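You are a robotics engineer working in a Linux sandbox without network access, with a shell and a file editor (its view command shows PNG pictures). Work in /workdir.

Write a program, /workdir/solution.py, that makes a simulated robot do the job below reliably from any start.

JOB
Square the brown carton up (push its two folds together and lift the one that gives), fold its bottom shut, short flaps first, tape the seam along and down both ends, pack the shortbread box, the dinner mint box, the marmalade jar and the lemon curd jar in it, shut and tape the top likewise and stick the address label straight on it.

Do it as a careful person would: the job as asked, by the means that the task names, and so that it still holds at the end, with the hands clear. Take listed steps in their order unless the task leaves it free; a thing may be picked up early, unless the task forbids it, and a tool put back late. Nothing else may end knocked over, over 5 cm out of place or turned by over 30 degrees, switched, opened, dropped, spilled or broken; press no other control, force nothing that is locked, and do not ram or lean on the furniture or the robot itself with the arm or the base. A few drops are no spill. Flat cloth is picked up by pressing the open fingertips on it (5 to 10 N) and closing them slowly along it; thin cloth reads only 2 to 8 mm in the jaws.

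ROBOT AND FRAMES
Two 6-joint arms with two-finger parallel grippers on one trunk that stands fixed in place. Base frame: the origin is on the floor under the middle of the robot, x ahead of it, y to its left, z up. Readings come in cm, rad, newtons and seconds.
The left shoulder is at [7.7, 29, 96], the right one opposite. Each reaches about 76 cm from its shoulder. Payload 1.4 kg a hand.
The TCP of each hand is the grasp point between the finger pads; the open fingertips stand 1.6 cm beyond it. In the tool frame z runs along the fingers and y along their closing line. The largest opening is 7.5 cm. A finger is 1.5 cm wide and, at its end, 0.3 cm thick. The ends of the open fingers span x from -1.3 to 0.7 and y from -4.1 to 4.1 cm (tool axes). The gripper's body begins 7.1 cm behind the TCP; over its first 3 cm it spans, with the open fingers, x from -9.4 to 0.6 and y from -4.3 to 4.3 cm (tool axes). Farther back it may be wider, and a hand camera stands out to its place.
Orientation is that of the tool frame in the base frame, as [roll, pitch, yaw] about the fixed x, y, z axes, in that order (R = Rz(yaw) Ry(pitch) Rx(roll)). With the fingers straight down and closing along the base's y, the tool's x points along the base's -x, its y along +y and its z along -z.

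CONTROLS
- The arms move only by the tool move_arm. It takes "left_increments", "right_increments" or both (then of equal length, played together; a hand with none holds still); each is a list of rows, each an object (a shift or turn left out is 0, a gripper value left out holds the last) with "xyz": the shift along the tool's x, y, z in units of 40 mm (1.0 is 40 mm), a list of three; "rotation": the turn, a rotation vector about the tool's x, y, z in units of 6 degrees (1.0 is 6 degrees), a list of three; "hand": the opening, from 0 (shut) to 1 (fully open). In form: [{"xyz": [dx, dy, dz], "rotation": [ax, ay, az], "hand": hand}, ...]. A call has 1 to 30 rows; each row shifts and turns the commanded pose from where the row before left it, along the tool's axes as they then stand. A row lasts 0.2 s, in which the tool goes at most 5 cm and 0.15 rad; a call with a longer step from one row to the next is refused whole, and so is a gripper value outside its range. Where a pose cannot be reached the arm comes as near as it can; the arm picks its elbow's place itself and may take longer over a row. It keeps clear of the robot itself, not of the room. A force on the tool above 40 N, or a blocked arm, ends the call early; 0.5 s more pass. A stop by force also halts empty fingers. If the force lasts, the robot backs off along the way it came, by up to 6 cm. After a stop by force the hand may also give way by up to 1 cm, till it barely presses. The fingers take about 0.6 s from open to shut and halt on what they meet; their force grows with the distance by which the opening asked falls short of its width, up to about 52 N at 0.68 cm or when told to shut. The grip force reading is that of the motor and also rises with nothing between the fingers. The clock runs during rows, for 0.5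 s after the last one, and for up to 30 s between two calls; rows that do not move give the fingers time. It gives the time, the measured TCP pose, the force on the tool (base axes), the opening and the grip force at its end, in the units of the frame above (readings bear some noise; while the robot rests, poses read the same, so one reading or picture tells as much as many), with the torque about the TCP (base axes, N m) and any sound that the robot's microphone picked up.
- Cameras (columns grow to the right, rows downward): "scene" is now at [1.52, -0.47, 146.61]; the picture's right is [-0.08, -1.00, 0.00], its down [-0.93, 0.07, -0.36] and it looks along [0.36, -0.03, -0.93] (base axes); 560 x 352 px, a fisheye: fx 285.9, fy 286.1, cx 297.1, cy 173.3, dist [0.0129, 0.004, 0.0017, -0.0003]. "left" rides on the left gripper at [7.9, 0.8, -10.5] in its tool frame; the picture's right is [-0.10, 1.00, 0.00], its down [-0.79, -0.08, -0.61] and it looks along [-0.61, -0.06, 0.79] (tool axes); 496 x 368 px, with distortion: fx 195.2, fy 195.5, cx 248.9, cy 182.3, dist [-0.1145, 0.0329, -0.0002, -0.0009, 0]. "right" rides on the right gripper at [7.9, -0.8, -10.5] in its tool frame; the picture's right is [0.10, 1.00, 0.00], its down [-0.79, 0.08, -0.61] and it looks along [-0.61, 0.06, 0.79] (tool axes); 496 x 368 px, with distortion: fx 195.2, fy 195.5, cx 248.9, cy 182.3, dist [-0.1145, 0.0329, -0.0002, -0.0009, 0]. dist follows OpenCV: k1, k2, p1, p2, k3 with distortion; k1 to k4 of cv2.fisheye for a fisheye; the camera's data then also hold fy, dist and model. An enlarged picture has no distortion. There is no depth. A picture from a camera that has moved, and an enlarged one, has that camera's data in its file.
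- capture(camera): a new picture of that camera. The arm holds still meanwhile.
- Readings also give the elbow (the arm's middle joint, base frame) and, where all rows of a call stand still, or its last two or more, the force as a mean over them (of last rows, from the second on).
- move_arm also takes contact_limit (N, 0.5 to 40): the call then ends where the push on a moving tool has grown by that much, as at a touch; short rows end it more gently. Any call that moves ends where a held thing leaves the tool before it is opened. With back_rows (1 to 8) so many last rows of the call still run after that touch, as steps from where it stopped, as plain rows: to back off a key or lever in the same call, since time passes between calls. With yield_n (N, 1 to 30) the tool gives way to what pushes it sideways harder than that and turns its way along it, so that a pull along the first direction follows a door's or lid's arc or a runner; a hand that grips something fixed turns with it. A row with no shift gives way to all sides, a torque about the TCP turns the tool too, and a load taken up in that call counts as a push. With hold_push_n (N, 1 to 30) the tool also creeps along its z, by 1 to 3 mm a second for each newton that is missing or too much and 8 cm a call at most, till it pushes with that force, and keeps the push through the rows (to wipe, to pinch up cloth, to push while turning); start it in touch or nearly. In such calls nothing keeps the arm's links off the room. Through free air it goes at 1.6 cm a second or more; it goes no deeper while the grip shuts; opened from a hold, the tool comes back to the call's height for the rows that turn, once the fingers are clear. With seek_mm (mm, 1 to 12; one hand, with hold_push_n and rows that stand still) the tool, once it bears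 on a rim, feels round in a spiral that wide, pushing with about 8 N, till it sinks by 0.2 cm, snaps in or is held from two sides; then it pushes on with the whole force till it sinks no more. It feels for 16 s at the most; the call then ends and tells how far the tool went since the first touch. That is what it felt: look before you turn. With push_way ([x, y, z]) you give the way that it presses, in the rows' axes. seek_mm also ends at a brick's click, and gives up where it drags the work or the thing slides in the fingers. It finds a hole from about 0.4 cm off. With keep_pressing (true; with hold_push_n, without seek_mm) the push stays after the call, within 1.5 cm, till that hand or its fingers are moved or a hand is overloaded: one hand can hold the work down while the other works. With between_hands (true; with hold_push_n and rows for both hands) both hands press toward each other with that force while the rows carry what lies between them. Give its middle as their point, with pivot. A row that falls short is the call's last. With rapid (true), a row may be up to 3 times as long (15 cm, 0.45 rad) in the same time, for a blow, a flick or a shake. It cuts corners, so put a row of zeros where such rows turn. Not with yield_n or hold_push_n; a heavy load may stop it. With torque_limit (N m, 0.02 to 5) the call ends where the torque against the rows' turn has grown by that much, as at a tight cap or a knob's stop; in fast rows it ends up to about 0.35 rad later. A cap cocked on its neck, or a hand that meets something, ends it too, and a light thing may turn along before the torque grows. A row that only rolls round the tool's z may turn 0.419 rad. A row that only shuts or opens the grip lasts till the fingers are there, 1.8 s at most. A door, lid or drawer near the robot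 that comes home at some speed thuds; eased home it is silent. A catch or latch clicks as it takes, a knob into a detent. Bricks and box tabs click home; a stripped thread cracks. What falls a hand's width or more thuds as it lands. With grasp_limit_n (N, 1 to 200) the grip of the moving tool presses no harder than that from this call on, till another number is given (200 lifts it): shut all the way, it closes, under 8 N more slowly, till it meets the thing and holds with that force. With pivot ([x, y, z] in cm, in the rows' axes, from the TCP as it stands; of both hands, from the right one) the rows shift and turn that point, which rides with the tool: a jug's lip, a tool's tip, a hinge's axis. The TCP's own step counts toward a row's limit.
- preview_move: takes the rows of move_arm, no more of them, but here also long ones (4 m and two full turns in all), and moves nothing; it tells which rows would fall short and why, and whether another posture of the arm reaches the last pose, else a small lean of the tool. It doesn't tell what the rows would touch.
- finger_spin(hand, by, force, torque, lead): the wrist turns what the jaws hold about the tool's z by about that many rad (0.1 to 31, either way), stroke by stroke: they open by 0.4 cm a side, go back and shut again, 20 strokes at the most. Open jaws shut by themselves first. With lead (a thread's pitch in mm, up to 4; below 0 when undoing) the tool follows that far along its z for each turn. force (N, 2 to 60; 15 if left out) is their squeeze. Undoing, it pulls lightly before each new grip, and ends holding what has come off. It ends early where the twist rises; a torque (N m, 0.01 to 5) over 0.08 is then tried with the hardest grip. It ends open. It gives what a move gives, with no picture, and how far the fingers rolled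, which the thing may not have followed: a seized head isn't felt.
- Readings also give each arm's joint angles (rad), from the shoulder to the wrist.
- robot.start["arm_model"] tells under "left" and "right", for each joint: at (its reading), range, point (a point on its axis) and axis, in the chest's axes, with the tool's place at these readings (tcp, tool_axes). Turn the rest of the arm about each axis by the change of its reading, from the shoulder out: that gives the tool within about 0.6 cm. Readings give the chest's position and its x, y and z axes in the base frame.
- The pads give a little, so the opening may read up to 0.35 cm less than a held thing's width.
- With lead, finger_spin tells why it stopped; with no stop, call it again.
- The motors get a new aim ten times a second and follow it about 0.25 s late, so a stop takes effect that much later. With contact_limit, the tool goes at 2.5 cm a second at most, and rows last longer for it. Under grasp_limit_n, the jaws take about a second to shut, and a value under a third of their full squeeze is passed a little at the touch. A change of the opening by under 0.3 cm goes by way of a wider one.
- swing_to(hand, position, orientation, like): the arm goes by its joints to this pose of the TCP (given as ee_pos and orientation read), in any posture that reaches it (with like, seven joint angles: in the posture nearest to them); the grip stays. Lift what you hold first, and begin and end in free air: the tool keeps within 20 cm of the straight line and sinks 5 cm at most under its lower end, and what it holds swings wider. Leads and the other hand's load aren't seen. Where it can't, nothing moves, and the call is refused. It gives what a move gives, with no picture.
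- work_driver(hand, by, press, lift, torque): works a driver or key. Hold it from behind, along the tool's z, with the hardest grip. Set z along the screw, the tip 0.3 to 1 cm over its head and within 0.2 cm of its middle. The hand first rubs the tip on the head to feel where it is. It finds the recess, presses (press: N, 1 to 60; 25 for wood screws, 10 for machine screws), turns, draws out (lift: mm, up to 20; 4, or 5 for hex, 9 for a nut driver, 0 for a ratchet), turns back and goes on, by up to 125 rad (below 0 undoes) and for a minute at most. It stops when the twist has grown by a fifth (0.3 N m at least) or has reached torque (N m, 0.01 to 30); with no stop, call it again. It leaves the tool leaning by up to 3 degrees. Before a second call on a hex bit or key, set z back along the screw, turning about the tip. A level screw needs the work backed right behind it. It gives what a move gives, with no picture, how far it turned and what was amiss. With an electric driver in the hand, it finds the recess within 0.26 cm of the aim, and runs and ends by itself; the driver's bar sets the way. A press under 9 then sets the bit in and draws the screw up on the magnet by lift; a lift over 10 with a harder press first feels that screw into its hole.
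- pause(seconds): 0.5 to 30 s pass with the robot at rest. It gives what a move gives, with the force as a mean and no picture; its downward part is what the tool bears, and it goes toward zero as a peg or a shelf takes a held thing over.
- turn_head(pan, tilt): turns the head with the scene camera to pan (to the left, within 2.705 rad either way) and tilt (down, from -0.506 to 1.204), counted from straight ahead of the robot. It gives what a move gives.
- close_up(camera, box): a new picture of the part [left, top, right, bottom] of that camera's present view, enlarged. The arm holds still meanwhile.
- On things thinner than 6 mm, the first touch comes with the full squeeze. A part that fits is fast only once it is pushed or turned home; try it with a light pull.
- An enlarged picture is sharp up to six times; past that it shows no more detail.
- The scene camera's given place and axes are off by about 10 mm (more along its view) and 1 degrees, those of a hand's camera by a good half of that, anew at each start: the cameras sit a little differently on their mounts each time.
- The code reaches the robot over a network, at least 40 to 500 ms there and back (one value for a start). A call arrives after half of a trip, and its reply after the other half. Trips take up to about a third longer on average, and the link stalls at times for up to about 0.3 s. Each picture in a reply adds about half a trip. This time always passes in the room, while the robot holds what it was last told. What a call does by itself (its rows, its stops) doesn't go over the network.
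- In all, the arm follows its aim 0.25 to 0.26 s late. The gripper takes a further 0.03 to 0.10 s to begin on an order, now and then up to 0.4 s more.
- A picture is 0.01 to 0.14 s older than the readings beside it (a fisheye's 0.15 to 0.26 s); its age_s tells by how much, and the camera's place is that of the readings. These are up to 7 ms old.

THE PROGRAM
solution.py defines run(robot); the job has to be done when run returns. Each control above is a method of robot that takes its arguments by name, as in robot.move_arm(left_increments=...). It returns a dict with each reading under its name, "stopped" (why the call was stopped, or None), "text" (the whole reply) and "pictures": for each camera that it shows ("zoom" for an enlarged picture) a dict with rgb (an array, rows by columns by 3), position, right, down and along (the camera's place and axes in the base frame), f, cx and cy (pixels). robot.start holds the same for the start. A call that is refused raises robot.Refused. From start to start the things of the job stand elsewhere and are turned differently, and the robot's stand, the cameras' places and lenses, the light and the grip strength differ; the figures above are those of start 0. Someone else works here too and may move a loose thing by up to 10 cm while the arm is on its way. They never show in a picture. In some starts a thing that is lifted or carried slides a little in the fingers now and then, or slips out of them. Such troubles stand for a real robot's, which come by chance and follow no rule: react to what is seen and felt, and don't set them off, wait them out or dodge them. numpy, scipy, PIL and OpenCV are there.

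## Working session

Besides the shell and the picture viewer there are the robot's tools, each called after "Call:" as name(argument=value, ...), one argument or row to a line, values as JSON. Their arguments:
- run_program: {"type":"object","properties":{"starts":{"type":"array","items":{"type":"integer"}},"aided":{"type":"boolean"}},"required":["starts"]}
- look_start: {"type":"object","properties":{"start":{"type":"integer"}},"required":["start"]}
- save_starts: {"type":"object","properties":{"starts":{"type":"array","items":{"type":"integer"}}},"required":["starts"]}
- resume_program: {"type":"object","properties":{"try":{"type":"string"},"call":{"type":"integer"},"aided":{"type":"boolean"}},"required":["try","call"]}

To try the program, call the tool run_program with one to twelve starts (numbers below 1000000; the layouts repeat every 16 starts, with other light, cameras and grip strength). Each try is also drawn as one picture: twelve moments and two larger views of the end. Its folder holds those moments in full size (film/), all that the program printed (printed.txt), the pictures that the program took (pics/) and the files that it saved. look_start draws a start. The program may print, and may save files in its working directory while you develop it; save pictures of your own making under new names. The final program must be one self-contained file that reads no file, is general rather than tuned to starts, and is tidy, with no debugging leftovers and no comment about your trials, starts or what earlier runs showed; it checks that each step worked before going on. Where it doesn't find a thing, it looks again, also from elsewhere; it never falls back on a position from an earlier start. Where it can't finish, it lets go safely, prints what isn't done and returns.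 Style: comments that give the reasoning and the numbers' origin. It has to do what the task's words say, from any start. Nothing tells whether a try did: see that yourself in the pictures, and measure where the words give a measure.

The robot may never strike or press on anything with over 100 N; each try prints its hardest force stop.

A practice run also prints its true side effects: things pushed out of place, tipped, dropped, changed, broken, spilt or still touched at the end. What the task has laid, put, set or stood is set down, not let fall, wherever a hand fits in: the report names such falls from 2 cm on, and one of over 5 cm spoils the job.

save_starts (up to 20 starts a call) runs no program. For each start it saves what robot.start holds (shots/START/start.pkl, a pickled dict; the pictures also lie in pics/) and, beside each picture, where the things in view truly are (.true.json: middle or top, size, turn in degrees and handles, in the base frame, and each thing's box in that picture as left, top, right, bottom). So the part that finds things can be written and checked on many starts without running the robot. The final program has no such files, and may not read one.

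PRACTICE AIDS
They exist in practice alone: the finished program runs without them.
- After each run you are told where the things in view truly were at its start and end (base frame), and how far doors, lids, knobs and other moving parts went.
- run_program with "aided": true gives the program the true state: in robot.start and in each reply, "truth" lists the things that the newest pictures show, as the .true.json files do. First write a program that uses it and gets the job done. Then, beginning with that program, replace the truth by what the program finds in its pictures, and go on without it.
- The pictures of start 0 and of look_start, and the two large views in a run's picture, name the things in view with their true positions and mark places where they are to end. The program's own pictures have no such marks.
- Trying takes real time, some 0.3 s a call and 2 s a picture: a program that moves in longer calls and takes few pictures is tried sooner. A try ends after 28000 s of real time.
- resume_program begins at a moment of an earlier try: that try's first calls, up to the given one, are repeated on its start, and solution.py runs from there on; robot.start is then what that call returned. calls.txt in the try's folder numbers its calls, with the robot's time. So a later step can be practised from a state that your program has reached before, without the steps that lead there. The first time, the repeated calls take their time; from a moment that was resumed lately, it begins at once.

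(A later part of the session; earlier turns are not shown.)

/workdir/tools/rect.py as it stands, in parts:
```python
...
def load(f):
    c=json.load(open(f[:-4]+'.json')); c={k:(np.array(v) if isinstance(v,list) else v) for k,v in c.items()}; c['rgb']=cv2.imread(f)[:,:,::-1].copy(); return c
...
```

Call:
run_program(
  starts=[0,1,2,3,4,5,6,7],
  aided=true,
)

```text
start 0: the program ran to its end; ended at 21 s after 17 calls; force stops 0; side effects: none; picture: runs/042_start0/film.png
truly, at the start (base frame, cm): shortbread box middle [65.5, 14.0, 75.8], turned 95.0 degrees; brown carton inside top [43.0, 0.0, 82.8], turned -90.0 degrees; dinner mint box middle [66.2, -5.2, 75.5], turned 116.0 degrees; marmalade jar middle [49.9, 34.3, 77.0], turned 111.0 degrees; lemon curd jar middle [41.6, 35.6, 77.0], turned -94.0 degrees; address label middle [68.5, -23.5, 81.5], turned -90.0 degrees; brown carton left bottom flap middle [38.5, 3.5, 74.9], turned to 0.0 degrees (shut 90.0, open 0.0); brown carton front bottom flap middle [38.1, 0.0, 74.2], turned to 0.0 degrees (shut 90.0, open 0.0); brown carton left wall middle [47.5, 3.5, 74.9], turned to 2.0 degrees (shut 90.0, open 0.0); red tape gun middle [51.4, -41.6, 76.9], turned 10.0 degrees; brown carton right bottom flap middle [38.5, -20.5, 74.5], turned to -0.0 degrees (shut 90.0, open 0.0); brown carton left top flap middle [56.5, 3.5, 74.9], turned to 0.0 degrees (shut 90.0, open 0.0); brown carton back bottom flap middle [38.1, -17.0, 75.2], turned to 0.0 degrees (shut 90.0, open 0.0); brown carton back wall middle [47.5, -17.0, 75.2], turned to 178.0 degrees (shut 90.0, open 0.0); microwave timer dial middle [58.0, 46.6, 100.7], turned to 0.0 degrees (shut 0.0, open 300.0); microwave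 power dial middle [58.0, 46.6, 110.4], turned to 180.0 degrees (shut 0.0, open 180.0)
truly, at the end (base frame, cm): brown carton middle [47.6, 0.0, 74.2], turned -90.0 degrees; shortbread box middle [65.5, 14.0, 75.8], turned 95.0 degrees; brown carton inside top [43.2, 0.0, 82.8], turned -90.0 degrees; dinner mint box middle [66.2, -5.2, 75.5], turned 116.0 degrees; marmalade jar middle [49.9, 34.3, 77.0], turned 111.0 degrees; lemon curd jar middle [41.6, 35.6, 77.0], turned -94.0 degrees; address label middle [68.5, -23.5, 81.5], turned -90.0 degrees; brown carton left bottom flap middle [38.7, 3.5, 74.9], turned to 0.0 degrees (shut 90.0, open 0.0); brown carton front bottom flap middle [38.3, 0.0, 74.2], turned to 0.0 degrees (shut 90.0, open 0.0); brown carton back bottom flap middle [38.2, -17.0, 75.2], turned to 0.0 degrees (shut 90.0, open 0.0); brown carton left wall middle [47.7, 3.5, 74.9], turned to 2.0 degrees (shut 90.0, open 0.0); brown carton back wall middle [47.5, -17.0, 75.2], turned to 178.0 degrees (shut 90.0, open 0.0); brown carton left top flap middle [56.7, 3.4, 74.9], turned to 0.0 degrees (shut 90.0, open 0.0); brown carton front top flap middle [57.0, -0.1, 74.2], turned to 0.0 degrees (shut 90.0, open 0.0); brown carton back top flap middle [56.9, -17.1, 75.2], turned to 0.0 degrees (shut 90.0, open 0.0); red tape gun middle [51.4, -41.6, 76.9], turned 10.0 degrees
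truly, parts that move: brown carton left bottom flap turns from 90 (shut) to 0 (open) degrees: 0 at the start, 0 to 0 on the way, 0 at the end; brown carton front bottom flap turns from 90 (shut) to 0 (open) degrees: 0 at the start, 0 to 0 on the way, 0 at the end; brown carton left wall turns from 90 (shut) to 0 (open) degrees: 2 at the start, 2 to 2 on the way, 2 at the end; brown carton right bottom flap turns from 90 (shut) to 0 (open) degrees: -0 at the start, -0 to -0 on the way, -0 at the end; brown carton left top flap turns from 90 (shut) to 0 (open) degrees: 0 at the start, 0 to 0 on the way, 0 at the end; brown carton back bottom flap turns from 90 (shut) to 0 (open) degrees: 0 at the start, 0 to 0 on the way, 0 at the end; brown carton back wall turns from 90 (shut) to 0 (open) degrees: 178 at the start, 178 to 178 on the way, 178 at the end; microwave timer dial turns from 0 (shut) to 300 (open) degrees: 0 at the start, 0 to 0 on the way, 0 at the end

start 1: the program ran to its end; ended at 32 s after 18 calls; force stops 0; side effects: none; picture: runs/042_start1/film.png
truly, at the start (base frame, cm): brown carton middle [29.8, -2.9, 74.2], turned -79.0 degrees; shortbread box middle [52.0, 7.8, 75.8], turned 9.0 degrees; brown carton inside top [25.4, -3.8, 82.8], turned -79.0 degrees; dinner mint box middle [53.9, 29.1, 75.5], turned 102.0 degrees; marmalade jar middle [28.0, 18.0, 77.0], turned -62.0 degrees; lemon curd jar middle [40.3, 28.2, 77.0], turned -79.0 degrees; address label middle [52.8, -22.5, 81.5], turned -97.0 degrees; brown carton left wall middle [29.1, 0.5, 74.9], turned to 2.0 degrees (shut 90.0, open 0.0); brown carton front bottom flap middle [20.6, -4.8, 74.2], turned to 0.0 degrees (shut 90.0, open 0.0); brown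 carton left bottom flap middle [20.3, -1.2, 74.9], turned to 0.0 degrees (shut 90.0, open 0.0); brown carton back wall middle [33.2, -19.5, 75.2], turned to 178.0 degrees (shut 90.0, open 0.0); brown carton back bottom flap middle [24.0, -21.4, 75.2], turned to 0.0 degrees (shut 90.0, open 0.0); brown carton left top flap middle [37.9, 2.3, 74.9], turned to 0.0 degrees (shut 90.0, open 0.0); brown carton front top flap middle [39.0, -1.0, 74.2], turned to 0.0 degrees (shut 90.0, open 0.0); brown carton back top flap middle [42.4, -17.7, 75.2], turned to 0.0 degrees (shut 90.0, open 0.0); microwave power dial middle [43.0, 46.7, 110.4], turned to 180.0 degrees (shut 0.0, open 180.0)
truly, at the end (base frame, cm): brown carton middle [29.8, -2.9, 74.2], turned -79.0 degrees; shortbread box middle [52.0, 7.8, 75.8], turned 9.0 degrees; brown carton inside top [25.4, -3.8, 82.8], turned -79.0 degrees; dinner mint box middle [53.9, 29.1, 75.5], turned 102.0 degrees; marmalade jar middle [28.0, 18.0, 77.0], turned -62.0 degrees; lemon curd jar middle [40.3, 28.2, 77.0], turned -79.0 degrees; address label middle [52.8, -22.5, 81.5], turned -97.0 degrees; brown carton back bottom flap middle [24.0, -21.4, 75.2], turned to 0.0 degrees (shut 90.0, open 0.0); brown carton left bottom flap middle [20.3, -1.2, 74.9], turned to 0.0 degrees (shut 90.0, open 0.0); brown carton front bottom flap middle [20.6, -4.8, 74.2], turned to 0.0 degrees (shut 90.0, open 0.0); brown carton back wall middle [33.2, -19.5, 75.2], turned to 178.0 degrees (shut 90.0, open 0.0); brown carton left wall middle [29.1, 0.5, 74.9], turned to 2.0 degrees (shut 90.0, open 0.0); brown carton back top flap middle [42.4, -17.7, 75.2], turned to 0.0 degrees (shut 90.0, open 0.0); brown carton left top flap middle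 [37.9, 2.3, 74.9], turned to 0.0 degrees (shut 90.0, open 0.0); brown carton front top flap middle [39.0, -1.0, 74.2], turned to 0.0 degrees (shut 90.0, open 0.0); red tape gun middle [41.5, -45.6, 76.9], turned 18.0 degrees
truly, parts that move: brown carton left wall turns from 90 (shut) to 0 (open) degrees: 2 at the start, 2 to 2 on the way, 2 at the end; brown carton front bottom flap turns from 90 (shut) to 0 (open) degrees: 0 at the start, 0 to 0 on the way, 0 at the end; brown carton left bottom flap turns from 90 (shut) to 0 (open) degrees: 0 at the start, 0 to 0 on the way, 0 at the end; brown carton back wall turns from 90 (shut) to 0 (open) degrees: 178 at the start, 178 to 178 on the way, 178 at the end; brown carton back bottom flap turns from 90 (shut) to 0 (open) degrees: 0 at the start, 0 to 0 on the way, 0 at the end; brown carton left top flap turns from 90 (shut) to 0 (open) degrees: 0 at the start, 0 to 0 on the way, 0 at the end; brown carton front top flap turns from 90 (shut) to 0 (open) degrees: 0 at the start, 0 to 0 on the way, 0 at the end; brown carton back top flap turns from 90 (shut) to 0 (open) degrees: 0 at the start, 0 to 0 on the way, 0 at the end

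start 2: the program ran to its end; ended at 30 s after 17 calls; force stops 0; side effects: none; picture: runs/042_start2/film.png
truly, at the start (base frame, cm): brown carton middle [33.3, -10.4, 74.2], turned -95.0 degrees; shortbread box middle [48.2, 17.4, 75.8], turned -81.0 degrees; brown carton inside top [28.9, -10.0, 82.8], turned -95.0 degrees; dinner mint box middle [51.0, 4.6, 75.5], turned 162.0 degrees; marmalade jar middle [31.3, 9.2, 77.0], turned -65.0 degrees; lemon curd jar middle [39.3, 24.4, 77.0], turned 80.0 degrees; address label middle [59.4, -34.4, 81.5], turned -74.0 degrees; microwave timer dial middle [48.0, 36.6, 100.7], turned to 0.0 degrees (shut 0.0, open 300.0); brown carton back wall middle [31.8, -27.3, 75.2], turned to 178.0 degrees (shut 90.0, open 0.0); brown carton back top flap middle [41.1, -28.2, 75.2], turned to 0.0 degrees (shut 90.0, open 0.0); brown carton left wall middle [33.6, -6.9, 74.9], turned to 2.0 degrees (shut 90.0, open 0.0); brown carton front top flap middle [42.6, -11.3, 74.2], turned to 0.0 degrees (shut 90.0, open 0.0); microwave power dial middle [48.0, 36.6, 110.4], turned to 180.0 degrees (shut 0.0, open 180.0); brown carton back bottom flap middle [22.4, -26.5, 75.2], turned to 0.0 degrees (shut 90.0, open 0.0); brown carton left top flap middle [42.6, -7.7, 74.9], turned to 0.0 degrees (shut 90.0, open 0.0); brown carton front bottom flap middle [24.0, -9.6, 74.2], turned to 0.0 degrees (shut 90.0, open 0.0)
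truly, at the end (base frame, cm): brown carton middle [33.3, -10.4, 74.2], turned -95.0 degrees; shortbread box middle [48.2, 17.4, 75.8], turned -81.0 degrees; brown carton inside top [28.9, -10.0, 82.8], turned -95.0 degrees; dinner mint box middle [51.0, 4.6, 75.5], turned 162.0 degrees; marmalade jar middle [31.3, 9.2, 77.0], turned -65.0 degrees; lemon curd jar middle [39.3, 24.4, 77.0], turned 80.0 degrees; address label middle [59.4, -34.4, 81.5], turned -74.0 degrees; brown carton back bottom flap middle [22.4, -26.5, 75.2], turned to 0.0 degrees (shut 90.0, open 0.0); brown carton left bottom flap middle [24.7, -6.1, 74.9], turned to 0.0 degrees (shut 90.0, open 0.0); brown carton front bottom flap middle [24.0, -9.6, 74.2], turned to 0.0 degrees (shut 90.0, open 0.0); brown carton left wall middle [33.6, -6.9, 74.9], turned to 2.0 degrees (shut 90.0, open 0.0); brown carton back wall middle [31.8, -27.3, 75.2], turned to 178.0 degrees (shut 90.0, open 0.0); brown carton left top flap middle [42.6, -7.7, 74.9], turned to 0.0 degrees (shut 90.0, open 0.0); brown carton back top flap middle [41.1, -28.2, 75.2], turned to 0.0 degrees (shut 90.0, open 0.0); brown carton front top flap middle [42.6, -11.3, 74.2], turned to 0.0 degrees (shut 90.0, open 0.0); red tape gun middle [42.6, -51.8, 76.9], turned 11.0 degrees
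truly, parts that move: microwave timer dial turns from 0 (shut) to 300 (open) degrees: 0 at the start, 0 to 0 on the way, 0 at the end; brown carton back wall turns from 90 (shut) to 0 (open) degrees: 178 at the start, 178 to 178 on the way, 178 at the end; brown carton back top flap turns from 90 (shut) to 0 (open) degrees: 0 at the start, 0 to 0 on the way, 0 at the end; brown carton left wall turns from 90 (shut) to 0 (open) degrees: 2 at the start, 2 to 2 on the way, 2 at the end; brown carton front top flap turns from 90 (shut) to 0 (open) degrees: 0 at the start, 0 to 0 on the way, 0 at the end; microwave power dial turns from 0 (shut) to 180 (open) degrees: 180 at the start, 180 to 180 on the way, 180 at the end; brown carton back bottom flap turns from 90 (shut) to 0 (open) degrees: 0 at the start, 0 to 0 on the way, 0 at the end; brown carton left top flap turns from 90 (shut) to 0 (open) degrees: 0 at the start, 0 to 0 on the way, 0 at the end

start 3: the program ran to its end; ended at 24 s after 17 calls; force stops 0; side effects: none; picture: runs/042_start3/film.png
truly, at the start (base frame, cm): shortbread box middle [39.6, 16.0, 75.8], turned 178.0 degrees; brown carton inside top [39.2, -6.7, 82.8], turned -98.0 degrees; dinner mint box middle [63.6, 9.5, 75.5], turned 110.0 degrees; marmalade jar middle [58.4, 21.0, 77.0], turned 179.0 degrees; lemon curd jar middle [40.1, 25.6, 77.0], turned 11.0 degrees; address label middle [67.1, -29.1, 81.5], turned -84.0 degrees; brown carton front bottom flap middle [34.4, -6.0, 74.2], turned to 0.0 degrees (shut 90.0, open 0.0); brown carton left bottom flap middle [35.3, -2.6, 74.9], turned to 0.0 degrees (shut 90.0, open 0.0); brown carton back bottom flap middle [31.9, -22.8, 75.2], turned to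 0.0 degrees (shut 90.0, open 0.0); brown carton left wall middle [44.2, -3.9, 74.9], turned to 2.0 degrees (shut 90.0, open 0.0); brown carton back wall middle [41.1, -24.2, 75.2], turned to 178.0 degrees (shut 90.0, open 0.0); brown carton front top flap middle [52.9, -8.8, 74.2], turned to 0.0 degrees (shut 90.0, open 0.0); brown carton left top flap middle [53.1, -5.2, 74.9], turned to 0.0 degrees (shut 90.0, open 0.0); brown carton back top flap middle [50.4, -25.6, 75.2], turned to 0.0 degrees (shut 90.0, open 0.0); microwave timer dial middle [53.0, 41.7, 100.7], turned to 0.0 degrees (shut 0.0, open 300.0); microwave power dial middle [53.0, 41.7, 110.4], turned to 180.0 degrees (shut 0.0, open 180.0)
truly, at the end (base frame, cm): brown carton middle [43.6, -7.4, 74.2], turned -98.0 degrees; shortbread box middle [39.6, 16.0, 75.8], turned 178.0 degrees; brown carton inside top [39.2, -6.7, 82.8], turned -98.0 degrees; dinner mint box middle [63.6, 9.5, 75.5], turned 110.0 degrees; marmalade jar middle [58.4, 21.0, 77.0], turned 179.0 degrees; lemon curd jar middle [40.1, 25.6, 77.0], turned 11.0 degrees; address label middle [67.1, -29.1, 81.5], turned -84.0 degrees; brown carton back bottom flap middle [31.9, -22.8, 75.2], turned to 0.0 degrees (shut 90.0, open 0.0); brown carton left bottom flap middle [35.3, -2.6, 74.9], turned to 0.0 degrees (shut 90.0, open 0.0); brown carton front bottom flap middle [34.4, -6.0, 74.2], turned to 0.0 degrees (shut 90.0, open 0.0); brown carton back wall middle [41.1, -24.2, 75.2], turned to 178.0 degrees (shut 90.0, open 0.0); brown carton left wall middle [44.2, -3.9, 74.9], turned to 2.0 degrees (shut 90.0, open 0.0); brown carton back top flap middle [50.4, -25.6, 75.2], turned to 0.0 degrees (shut 90.0, open 0.0);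 brown carton left top flap middle [53.1, -5.2, 74.9], turned to 0.0 degrees (shut 90.0, open 0.0); brown carton front top flap middle [52.9, -8.8, 74.2], turned to 0.0 degrees (shut 90.0, open 0.0); red tape gun middle [53.4, -45.7, 76.9], turned 5.0 degrees
truly, parts that move: brown carton front bottom flap turns from 90 (shut) to 0 (open) degrees: 0 at the start, 0 to 0 on the way, 0 at the end; brown carton left bottom flap turns from 90 (shut) to 0 (open) degrees: 0 at the start, 0 to 0 on the way, 0 at the end; brown carton back bottom flap turns from 90 (shut) to 0 (open) degrees: 0 at the start, 0 to 0 on the way, 0 at the end; brown carton left wall turns from 90 (shut) to 0 (open) degrees: 2 at the start, 2 to 2 on the way, 2 at the end; brown carton back wall turns from 90 (shut) to 0 (open) degrees: 178 at the start, 178 to 178 on the way, 178 at the end; brown carton front top flap turns from 90 (shut) to 0 (open) degrees: 0 at the start, 0 to 0 on the way, 0 at the end; brown carton left top flap turns from 90 (shut) to 0 (open) degrees: 0 at the start, 0 to 0 on the way, 0 at the end; brown carton back top flap turns from 90 (shut) to 0 (open) degrees: 0 at the start, 0 to 0 on the way, 0 at the end

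start 4: the program ran to its end; ended at 25 s after 15 calls; force stops 0; side effects: none; picture: runs/042_start4/film.png
truly, at the start (base frame, cm): brown carton middle [29.4, -4.1, 74.2], turned -89.0 degrees; shortbread box middle [37.1, 20.9, 75.8], turned 102.0 degrees; brown carton inside top [24.9, -4.1, 82.8], turned -89.0 degrees; dinner mint box middle [56.4, -5.9, 75.5], turned 73.0 degrees; marmalade jar middle [45.8, 24.8, 77.0], turned -80.0 degrees; lemon curd jar middle [28.7, 21.1, 77.0], turned -16.0 degrees; address label middle [58.9, -28.2, 81.5], turned -85.0 degrees; microwave timer dial middle [43.0, 41.7, 100.7], turned to 0.0 degrees (shut 0.0, open 300.0); brown carton front bottom flap middle [20.0, -4.1, 74.2], turned to 0.0 degrees (shut 90.0, open 0.0); brown carton left bottom flap middle [20.4, -0.6, 74.9], turned to 0.0 degrees (shut 90.0, open 0.0); brown carton left wall middle [29.4, -0.5, 74.9], turned to 2.0 degrees (shut 90.0, open 0.0); brown carton back wall middle [29.6, -21.0, 75.2], turned to 178.0 degrees (shut 90.0, open 0.0); brown carton back bottom flap middle [20.2, -21.1, 75.2], turned to 0.0 degrees (shut 90.0, open 0.0); brown carton left top flap middle [38.4, -0.5, 74.9], turned to 0.0 degrees (shut 90.0, open 0.0); brown carton front top flap middle [38.8, -4.0, 74.2], turned to 0.0 degrees (shut 90.0, open 0.0); brown carton back top flap middle [38.9, -21.0, 75.2], turned to 0.0 degrees (shut 90.0, open 0.0)
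truly, at the end (base frame, cm): brown carton middle [29.4, -4.1, 74.2], turned -89.0 degrees; shortbread box middle [37.1, 20.9, 75.8], turned 102.0 degrees; brown carton inside top [24.9, -4.1, 82.8], turned -89.0 degrees; dinner mint box middle [56.4, -5.9, 75.5], turned 73.0 degrees; marmalade jar middle [45.8, 24.8, 77.0], turned -80.0 degrees; lemon curd jar middle [28.7, 21.1, 77.0], turned -16.0 degrees; address label middle [58.9, -28.2, 81.5], turned -85.0 degrees; brown carton left wall middle [29.4, -0.5, 74.9], turned to 2.0 degrees (shut 90.0, open 0.0); brown carton back bottom flap middle [20.2, -21.1, 75.2], turned to 0.0 degrees (shut 90.0, open 0.0); brown carton left bottom flap middle [20.4, -0.6, 74.9], turned to 0.0 degrees (shut 90.0, open 0.0); brown carton front bottom flap middle [20.0, -4.1, 74.2], turned to 0.0 degrees (shut 90.0, open 0.0); brown carton back wall middle [29.6, -21.0, 75.2], turned to 178.0 degrees (shut 90.0, open 0.0); brown carton left top flap middle [38.4, -0.5, 74.9], turned to 0.0 degrees (shut 90.0, open 0.0); brown carton front top flap middle [38.8, -4.0, 74.2], turned to 0.0 degrees (shut 90.0, open 0.0); brown carton back top flap middle [38.9, -21.0, 75.2], turned to 0.0 degrees (shut 90.0, open 0.0); red tape gun middle [36.4, -50.2, 76.9], turned 15.0 degrees
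truly, parts that move: microwave timer dial turns from 0 (shut) to 300 (open) degrees: 0 at the start, 0 to 0 on the way, 0 at the end; brown carton front bottom flap turns from 90 (shut) to 0 (open) degrees: 0 at the start, 0 to 0 on the way, 0 at the end; brown carton left bottom flap turns from 90 (shut) to 0 (open) degrees: 0 at the start, 0 to 0 on the way, 0 at the end; brown carton left wall turns from 90 (shut) to 0 (open) degrees: 2 at the start, 2 to 2 on the way, 2 at the end; brown carton back wall turns from 90 (shut) to 0 (open) degrees: 178 at the start, 178 to 178 on the way, 178 at the end; brown carton back bottom flap turns from 90 (shut) to 0 (open) degrees: 0 at the start, 0 to 0 on the way, 0 at the end; brown carton left top flap turns from 90 (shut) to 0 (open) degrees: 0 at the start, 0 to 0 on the way, 0 at the end; brown carton front top flap turns from 90 (shut) to 0 (open) degrees: 0 at the start, 0 to 0 on the way, 0 at the end

start 5: the program ran to its end; ended at 27 s after 17 calls; force stops 0; side effects: none; picture: runs/042_start5/film.png
truly, at the start (base frame, cm): brown carton middle [40.7, -13.1, 74.2], turned -108.0 degrees; shortbread box middle [57.0, 5.1, 75.8], turned -64.0 degrees; brown carton inside top [36.5, -11.7, 82.8], turned -108.0 degrees; dinner mint box middle [59.6, -24.6, 75.5], turned 108.0 degrees; marmalade jar middle [31.9, 11.4, 77.0], turned 9.0 degrees; lemon curd jar middle [45.8, 7.7, 77.0], turned -3.0 degrees; address label middle [58.1, -38.3, 81.5], turned -103.0 degrees; microwave timer dial middle [48.0, 31.6, 100.7], turned to 0.0 degrees (shut 0.0, open 300.0); microwave power dial middle [48.0, 31.6, 110.4], turned to 180.0 degrees (shut 0.0, open 180.0); microwave door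 middle [50.8, 54.6, 105.1], turned to 0.0 degrees (shut 0.0, open 100.0); brown carton right bottom flap middle [25.8, -29.7, 74.5], turned to -0.0 degrees (shut 90.0, open 0.0); brown carton right wall middle [34.3, -32.6, 74.5], turned to 2.0 degrees (shut 90.0, open 0.0); brown carton back bottom flap middle [26.5, -26.3, 75.2], turned to 0.0 degrees (shut 90.0, open 0.0); red tape gun middle [44.4, -57.5, 76.9], turned -8.0 degrees; brown carton back wall middle [35.4, -29.2, 75.2], turned to 178.0 degrees (shut 90.0, open 0.0); top sink unit drawer middle [54.6, 54.5, 78.8], slid to 0.0 (shut 0.0, open 47.5)
truly, at the end (base frame, cm): brown carton middle [40.7, -13.1, 74.2], turned -108.0 degrees; shortbread box middle [57.0, 5.1, 75.8], turned -64.0 degrees; brown carton inside top [36.5, -11.7, 82.8], turned -108.0 degrees; dinner mint box middle [59.6, -24.6, 75.5], turned 108.0 degrees; marmalade jar middle [31.9, 11.4, 77.0], turned 9.0 degrees; lemon curd jar middle [45.8, 7.7, 77.0], turned -3.0 degrees; address label middle [58.1, -38.3, 81.5], turned -103.0 degrees; brown carton left bottom flap middle [33.3, -6.9, 74.9], turned to 0.0 degrees (shut 90.0, open 0.0); brown carton back bottom flap middle [26.5, -26.3, 75.2], turned to 0.0 degrees (shut 90.0, open 0.0); brown carton front bottom flap middle [31.8, -10.1, 74.2], turned to 0.0 degrees (shut 90.0, open 0.0); brown carton left wall middle [41.8, -9.7, 74.9], turned to 2.0 degrees (shut 90.0, open 0.0); brown carton back wall middle [35.4, -29.2, 75.2], turned to 178.0 degrees (shut 90.0, open 0.0); brown carton left top flap middle [50.4, -12.6, 74.9], turned to 0.0 degrees (shut 90.0, open 0.0); brown carton back top flap middle [44.3, -32.1, 75.2], turned to 0.0 degrees (shut 90.0, open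 0.0); brown carton front top flap middle [49.7, -16.0, 74.2], turned to 0.0 degrees (shut 90.0, open 0.0); label feeder middle [60.7, -38.8, 77.7], turned -103.0 degrees
truly, parts that move: microwave timer dial turns from 0 (shut) to 300 (open) degrees: 0 at the start, 0 to 0 on the way, 0 at the end; microwave power dial turns from 0 (shut) to 180 (open) degrees: 180 at the start, 180 to 180 on the way, 180 at the end; microwave door turns from 0 (shut) to 100 (open) degrees: 0 at the start, 0 to 0 on the way, 0 at the end; brown carton right bottom flap turns from 90 (shut) to 0 (open) degrees: -0 at the start, -0 to -0 on the way, -0 at the end; brown carton right wall turns from 90 (shut) to 0 (open) degrees: 2 at the start, 2 to 2 on the way, 2 at the end; brown carton back bottom flap turns from 90 (shut) to 0 (open) degrees: 0 at the start, 0 to 0 on the way, 0 at the end; brown carton back wall turns from 90 (shut) to 0 (open) degrees: 178 at the start, 178 to 178 on the way, 178 at the end; top sink unit drawer slides from 0 (shut) to 475 (open) mm: 0 at the start, 0 to 0 on the way, 0 at the end

start 6: the program ran to its end; ended at 21 s after 17 calls; force stops 0; side effects: none; picture: runs/042_start6/film.png
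truly, at the start (base frame, cm): brown carton middle [42.5, 0.0, 74.2], turned -90.0 degrees; shortbread box middle [60.8, 22.1, 75.8], turned -116.0 degrees; brown carton inside top [38.0, 0.0, 82.8], turned -90.0 degrees; dinner mint box middle [62.2, 9.3, 75.5], turned -116.0 degrees; marmalade jar middle [32.8, 25.0, 77.0], turned 98.0 degrees; lemon curd jar middle [50.6, 20.5, 77.0], turned 170.0 degrees; address label middle [63.5, -23.5, 81.5], turned -90.0 degrees; brown carton back bottom flap middle [33.1, -17.0, 75.2], turned to 0.0 degrees (shut 90.0, open 0.0); brown carton front bottom flap middle [33.1, 0.0, 74.2], turned to 0.0 degrees (shut 90.0, open 0.0); brown carton back wall middle [42.5, -17.0, 75.2], turned to 178.0 degrees (shut 90.0, open 0.0); brown carton left bottom flap middle [33.5, 3.5, 74.9], turned to 0.0 degrees (shut 90.0, open 0.0); brown carton left wall middle [42.5, 3.5, 74.9], turned to 2.0 degrees (shut 90.0, open 0.0); microwave timer dial middle [53.0, 46.6, 100.7], turned to 0.0 degrees (shut 0.0, open 300.0); brown carton back top flap middle [51.9, -17.0, 75.2], turned to 0.0 degrees (shut 90.0, open 0.0); microwave power dial middle [53.0, 46.6, 110.4], turned to 180.0 degrees (shut 0.0, open 180.0); brown carton front top flap middle [51.9, 0.0, 74.2], turned to 0.0 degrees (shut 90.0, open 0.0)
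truly, at the end (base frame, cm): brown carton middle [42.5, 0.0, 74.2], turned -90.0 degrees; shortbread box middle [60.8, 22.1, 75.8], turned -116.0 degrees; brown carton inside top [38.0, 0.0, 82.8], turned -90.0 degrees; dinner mint box middle [62.2, 9.3, 75.5], turned -116.0 degrees; marmalade jar middle [32.8, 25.0, 77.0], turned 98.0 degrees; lemon curd jar middle [50.6, 20.5, 77.0], turned 170.0 degrees; address label middle [63.5, -23.5, 81.5], turned -90.0 degrees; brown carton back bottom flap middle [33.1, -17.0, 75.2], turned to 0.0 degrees (shut 90.0, open 0.0); brown carton left bottom flap middle [33.5, 3.5, 74.9], turned to 0.0 degrees (shut 90.0, open 0.0); brown carton front bottom flap middle [33.1, 0.0, 74.2], turned to 0.0 degrees (shut 90.0, open 0.0); brown carton back wall middle [42.5, -17.0, 75.2], turned to 178.0 degrees (shut 90.0, open 0.0); brown carton left wall middle [42.5, 3.5, 74.9], turned to 2.0 degrees (shut 90.0, open 0.0); brown carton left top flap middle [51.5, 3.5, 74.9], turned to 0.0 degrees (shut 90.0, open 0.0); brown carton back top flap middle [51.9, -17.0, 75.2], turned to 0.0 degrees (shut 90.0, open 0.0); brown carton front top flap middle [51.9, 0.0, 74.2], turned to 0.0 degrees (shut 90.0, open 0.0); red tape gun middle [46.4, -41.6, 76.9], turned 10.0 degrees
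truly, parts that move: brown carton back bottom flap turns from 90 (shut) to 0 (open) degrees: 0 at the start, 0 to 0 on the way, 0 at the end; brown carton front bottom flap turns from 90 (shut) to 0 (open) degrees: 0 at the start, 0 to 0 on the way, 0 at the end; brown carton back wall turns from 90 (shut) to 0 (open) degrees: 178 at the start, 178 to 178 on the way, 178 at the end; brown carton left bottom flap turns from 90 (shut) to 0 (open) degrees: 0 at the start, 0 to 0 on the way, 0 at the end; brown carton left wall turns from 90 (shut) to 0 (open) degrees: 2 at the start, 2 to 2 on the way, 2 at the end; microwave timer dial turns from 0 (shut) to 300 (open) degrees: 0 at the start, 0 to 0 on the way, 0 at the end; brown carton back top flap turns from 90 (shut) to 0 (open) degrees: 0 at the start, 0 to 0 on the way, 0 at the end; microwave power dial turns from 0 (shut) to 180 (open) degrees: 180 at the start, 180 to 180 on the way, 180 at the end

start 7: the program ran to its end; ended at 25 s after 17 calls; force stops 0; side effects: none; picture: runs/042_start7/film.png
truly, at the start (base frame, cm): brown carton middle [41.8, -10.0, 74.2], turned -106.0 degrees; shortbread box middle [55.0, 19.0, 75.8], turned 16.0 degrees; brown carton inside top [37.5, -8.7, 82.8], turned -106.0 degrees; dinner mint box middle [57.5, 5.3, 75.5], turned -15.0 degrees; marmalade jar middle [30.9, 12.4, 77.0], turned 31.0 degrees; lemon curd jar middle [28.1, 23.0, 77.0], turned 54.0 degrees; address label middle [61.4, -34.0, 81.5], turned -65.0 degrees; brown carton back bottom flap middle [28.0, -23.7, 75.2], turned to 0.0 degrees (shut 90.0, open 0.0); brown carton left bottom flap middle [34.1, -4.1, 74.9], turned to 0.0 degrees (shut 90.0, open 0.0);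 brown carton front bottom flap middle [32.7, -7.4, 74.2], turned to 0.0 degrees (shut 90.0, open 0.0); brown carton back wall middle [37.0, -26.3, 75.2], turned to 178.0 degrees (shut 90.0, open 0.0); brown carton left wall middle [42.7, -6.6, 74.9], turned to 2.0 degrees (shut 90.0, open 0.0); microwave timer dial middle [48.0, 36.6, 100.7], turned to 0.0 degrees (shut 0.0, open 300.0); microwave power dial middle [48.0, 36.6, 110.4], turned to 180.0 degrees (shut 0.0, open 180.0); brown carton back top flap middle [46.0, -28.9, 75.2], turned to 0.0 degrees (shut 90.0, open 0.0); brown carton front top flap middle [50.8, -12.6, 74.2], turned to 0.0 degrees (shut 90.0, open 0.0)
truly, at the end (base frame, cm): brown carton middle [41.8, -10.0, 74.2], turned -106.0 degrees; shortbread box middle [55.0, 19.0, 75.8], turned 16.0 degrees; brown carton inside top [37.5, -8.7, 82.8], turned -106.0 degrees; dinner mint box middle [57.5, 5.3, 75.5], turned -15.0 degrees; marmalade jar middle [30.9, 12.4, 77.0], turned 31.0 degrees; lemon curd jar middle [28.1, 23.0, 77.0], turned 54.0 degrees; address label middle [61.4, -34.0, 81.5], turned -65.0 degrees; brown carton left bottom flap middle [34.1, -4.1, 74.9], turned to 0.0 degrees (shut 90.0, open 0.0); brown carton front bottom flap middle [32.7, -7.4, 74.2], turned to 0.0 degrees (shut 90.0, open 0.0); brown carton back bottom flap middle [28.0, -23.7, 75.2], turned to 0.0 degrees (shut 90.0, open 0.0); brown carton left wall middle [42.7, -6.6, 74.9], turned to 2.0 degrees (shut 90.0, open 0.0); brown carton back wall middle [37.0, -26.3, 75.2], turned to 178.0 degrees (shut 90.0, open 0.0); brown carton left top flap middle [51.4, -9.1, 74.9], turned to 0.0 degrees (shut 90.0, open 0.0); brown carton front top flap middle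 [50.8, -12.6, 74.2], turned to 0.0 degrees (shut 90.0, open 0.0); brown carton back top flap middle [46.0, -28.9, 75.2], turned to 0.0 degrees (shut 90.0, open 0.0); label feeder middle [63.8, -32.9, 77.7], turned -65.0 degrees
truly, parts that move: brown carton back bottom flap turns from 90 (shut) to 0 (open) degrees: 0 at the start, 0 to 0 on the way, 0 at the end; brown carton left bottom flap turns from 90 (shut) to 0 (open) degrees: 0 at the start, 0 to 0 on the way, 0 at the end; brown carton front bottom flap turns from 90 (shut) to 0 (open) degrees: 0 at the start, 0 to 0 on the way, 0 at the end; brown carton back wall turns from 90 (shut) to 0 (open) degrees: 178 at the start, 178 to 178 on the way, 178 at the end; brown carton left wall turns from 90 (shut) to 0 (open) degrees: 2 at the start, 2 to 2 on the way, 2 at the end; microwave timer dial turns from 0 (shut) to 300 (open) degrees: 0 at the start, 0 to 0 on the way, 0 at the end; microwave power dial turns from 0 (shut) to 180 (open) degrees: 180 at the start, 180 to 180 on the way, 180 at the end; brown carton back top flap turns from 90 (shut) to 0 (open) degrees: 0 at the start, 0 to 0 on the way, 0 at the end
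```

```bash
cd /workdir; tail -n2 runs/042_start*/log.txt | grep -v "^$"; ls runs/042_start4 runs/042_start4/pics; python3 - <<'E'
import pickle,glob,numpy as np,cv2
ims=[]
for f in sorted(glob.glob('runs/042_start5/shot_*.pkl')):
    p=pickle.load(open(f,'rb'))[0]; im=np.asarray(p['rgb']); print(f,im.shape,[k for k in p if k!='rgb'])
    s=min(520/im.shape[1],400/im.shape[0]); im=cv2.resize(im,None,fx=s,fy=s); c=np.zeros((400,520,3),np.uint8); c[:im.shape[0],:im.shape[1]]=im; ims.append(c)
while len(ims)%3: ims.append(ims[0]*0)
cv2.imwrite('tmp/s.png',np.vstack([np.hstack(ims[i:i+3]) for i in range(0,len(ims),3)])[:,:,::-1])
E
```

```text
==> runs/042_start0/log.txt <==
real 32.46 1797990620.75
==> runs/042_start1/log.txt <==
real 39.86 1797990618.7
==> runs/042_start2/log.txt <==
real 37.76 1797990621.0
==> runs/042_start3/log.txt <==
real 36.31 1797990620.69
==> runs/042_start4/log.txt <==
a pose is out of reach
real 35.41 1797990589.66
==> runs/042_start5/log.txt <==
real 39.46 1797990589.95
==> runs/042_start6/log.txt <==
real 34.32 1797990589.47
==> runs/042_start7/log.txt <==
real 37.52 1797990588.55
runs/042_start4:
calls.txt
film
film.png
log.txt
pics
printed.txt
shot_003_all.pkl
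shot_004_L.pkl
shot_005_R.pkl
shot_006_M.pkl
shot_009_tips0.pkl
shot_012_tips1.pkl
shot_013_handL.pkl
shot_014_handR.pkl
solution.py
truth.json

runs/042_start4/pics:
000_left.json
000_left.png
000_right.json
000_right.png
000_scene.json
000_scene.png
003_scene.json
003_scene.png
004_zoom.json
004_zoom.png
005_zoom.json
005_zoom.png
006_zoom.json
006_zoom.png
010_zoom.json
010_zoom.png
014_zoom.json
014_zoom.png
015_left.json
015_left.png
016_right.json
016_right.png
runs/042_start5/shot_003_all.pkl (352, 560, 3) ['position', 'right', 'down', 'along', 'f', 'cx', 'cy', 'fy', 'dist', 'model', 'age_s']
runs/042_start5/shot_004_L.pkl (560, 560, 3) ['position', 'right', 'down', 'along', 'f', 'cx', 'cy', 'age_s']
runs/042_start5/shot_005_R.pkl (560, 560, 3) ['position', 'right', 'down', 'along', 'f', 'cx', 'cy', 'age_s']
runs/042_start5/shot_006_M.pkl (560, 560, 3) ['position', 'right', 'down', 'along', 'f', 'cx', 'cy', 'age_s']
runs/042_start5/shot_009_tips0.pkl (560, 560, 3) ['position', 'right', 'down', 'along', 'f', 'cx', 'cy', 'age_s']
runs/042_start5/shot_012_tips1.pkl (560, 560, 3) ['position', 'right', 'down', 'along', 'f', 'cx', 'cy', 'age_s']
runs/042_start5/shot_013_handL.pkl (368, 496, 3) ['position', 'right', 'down', 'along', 'f', 'cx', 'cy', 'fy', 'dist', 'model', 'age_s']
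runs/042_start5/shot_014_handR.pkl (368, 496, 3) ['position', 'right', 'down', 'along', 'f', 'cx', 'cy', 'fy', 'dist', 'model', 'age_s']
runs/042_start5/shot_017_tips2.pkl (560, 560, 3) ['position', 'right', 'down', 'along', 'f', 'cx', 'cy', 'age_s']
```

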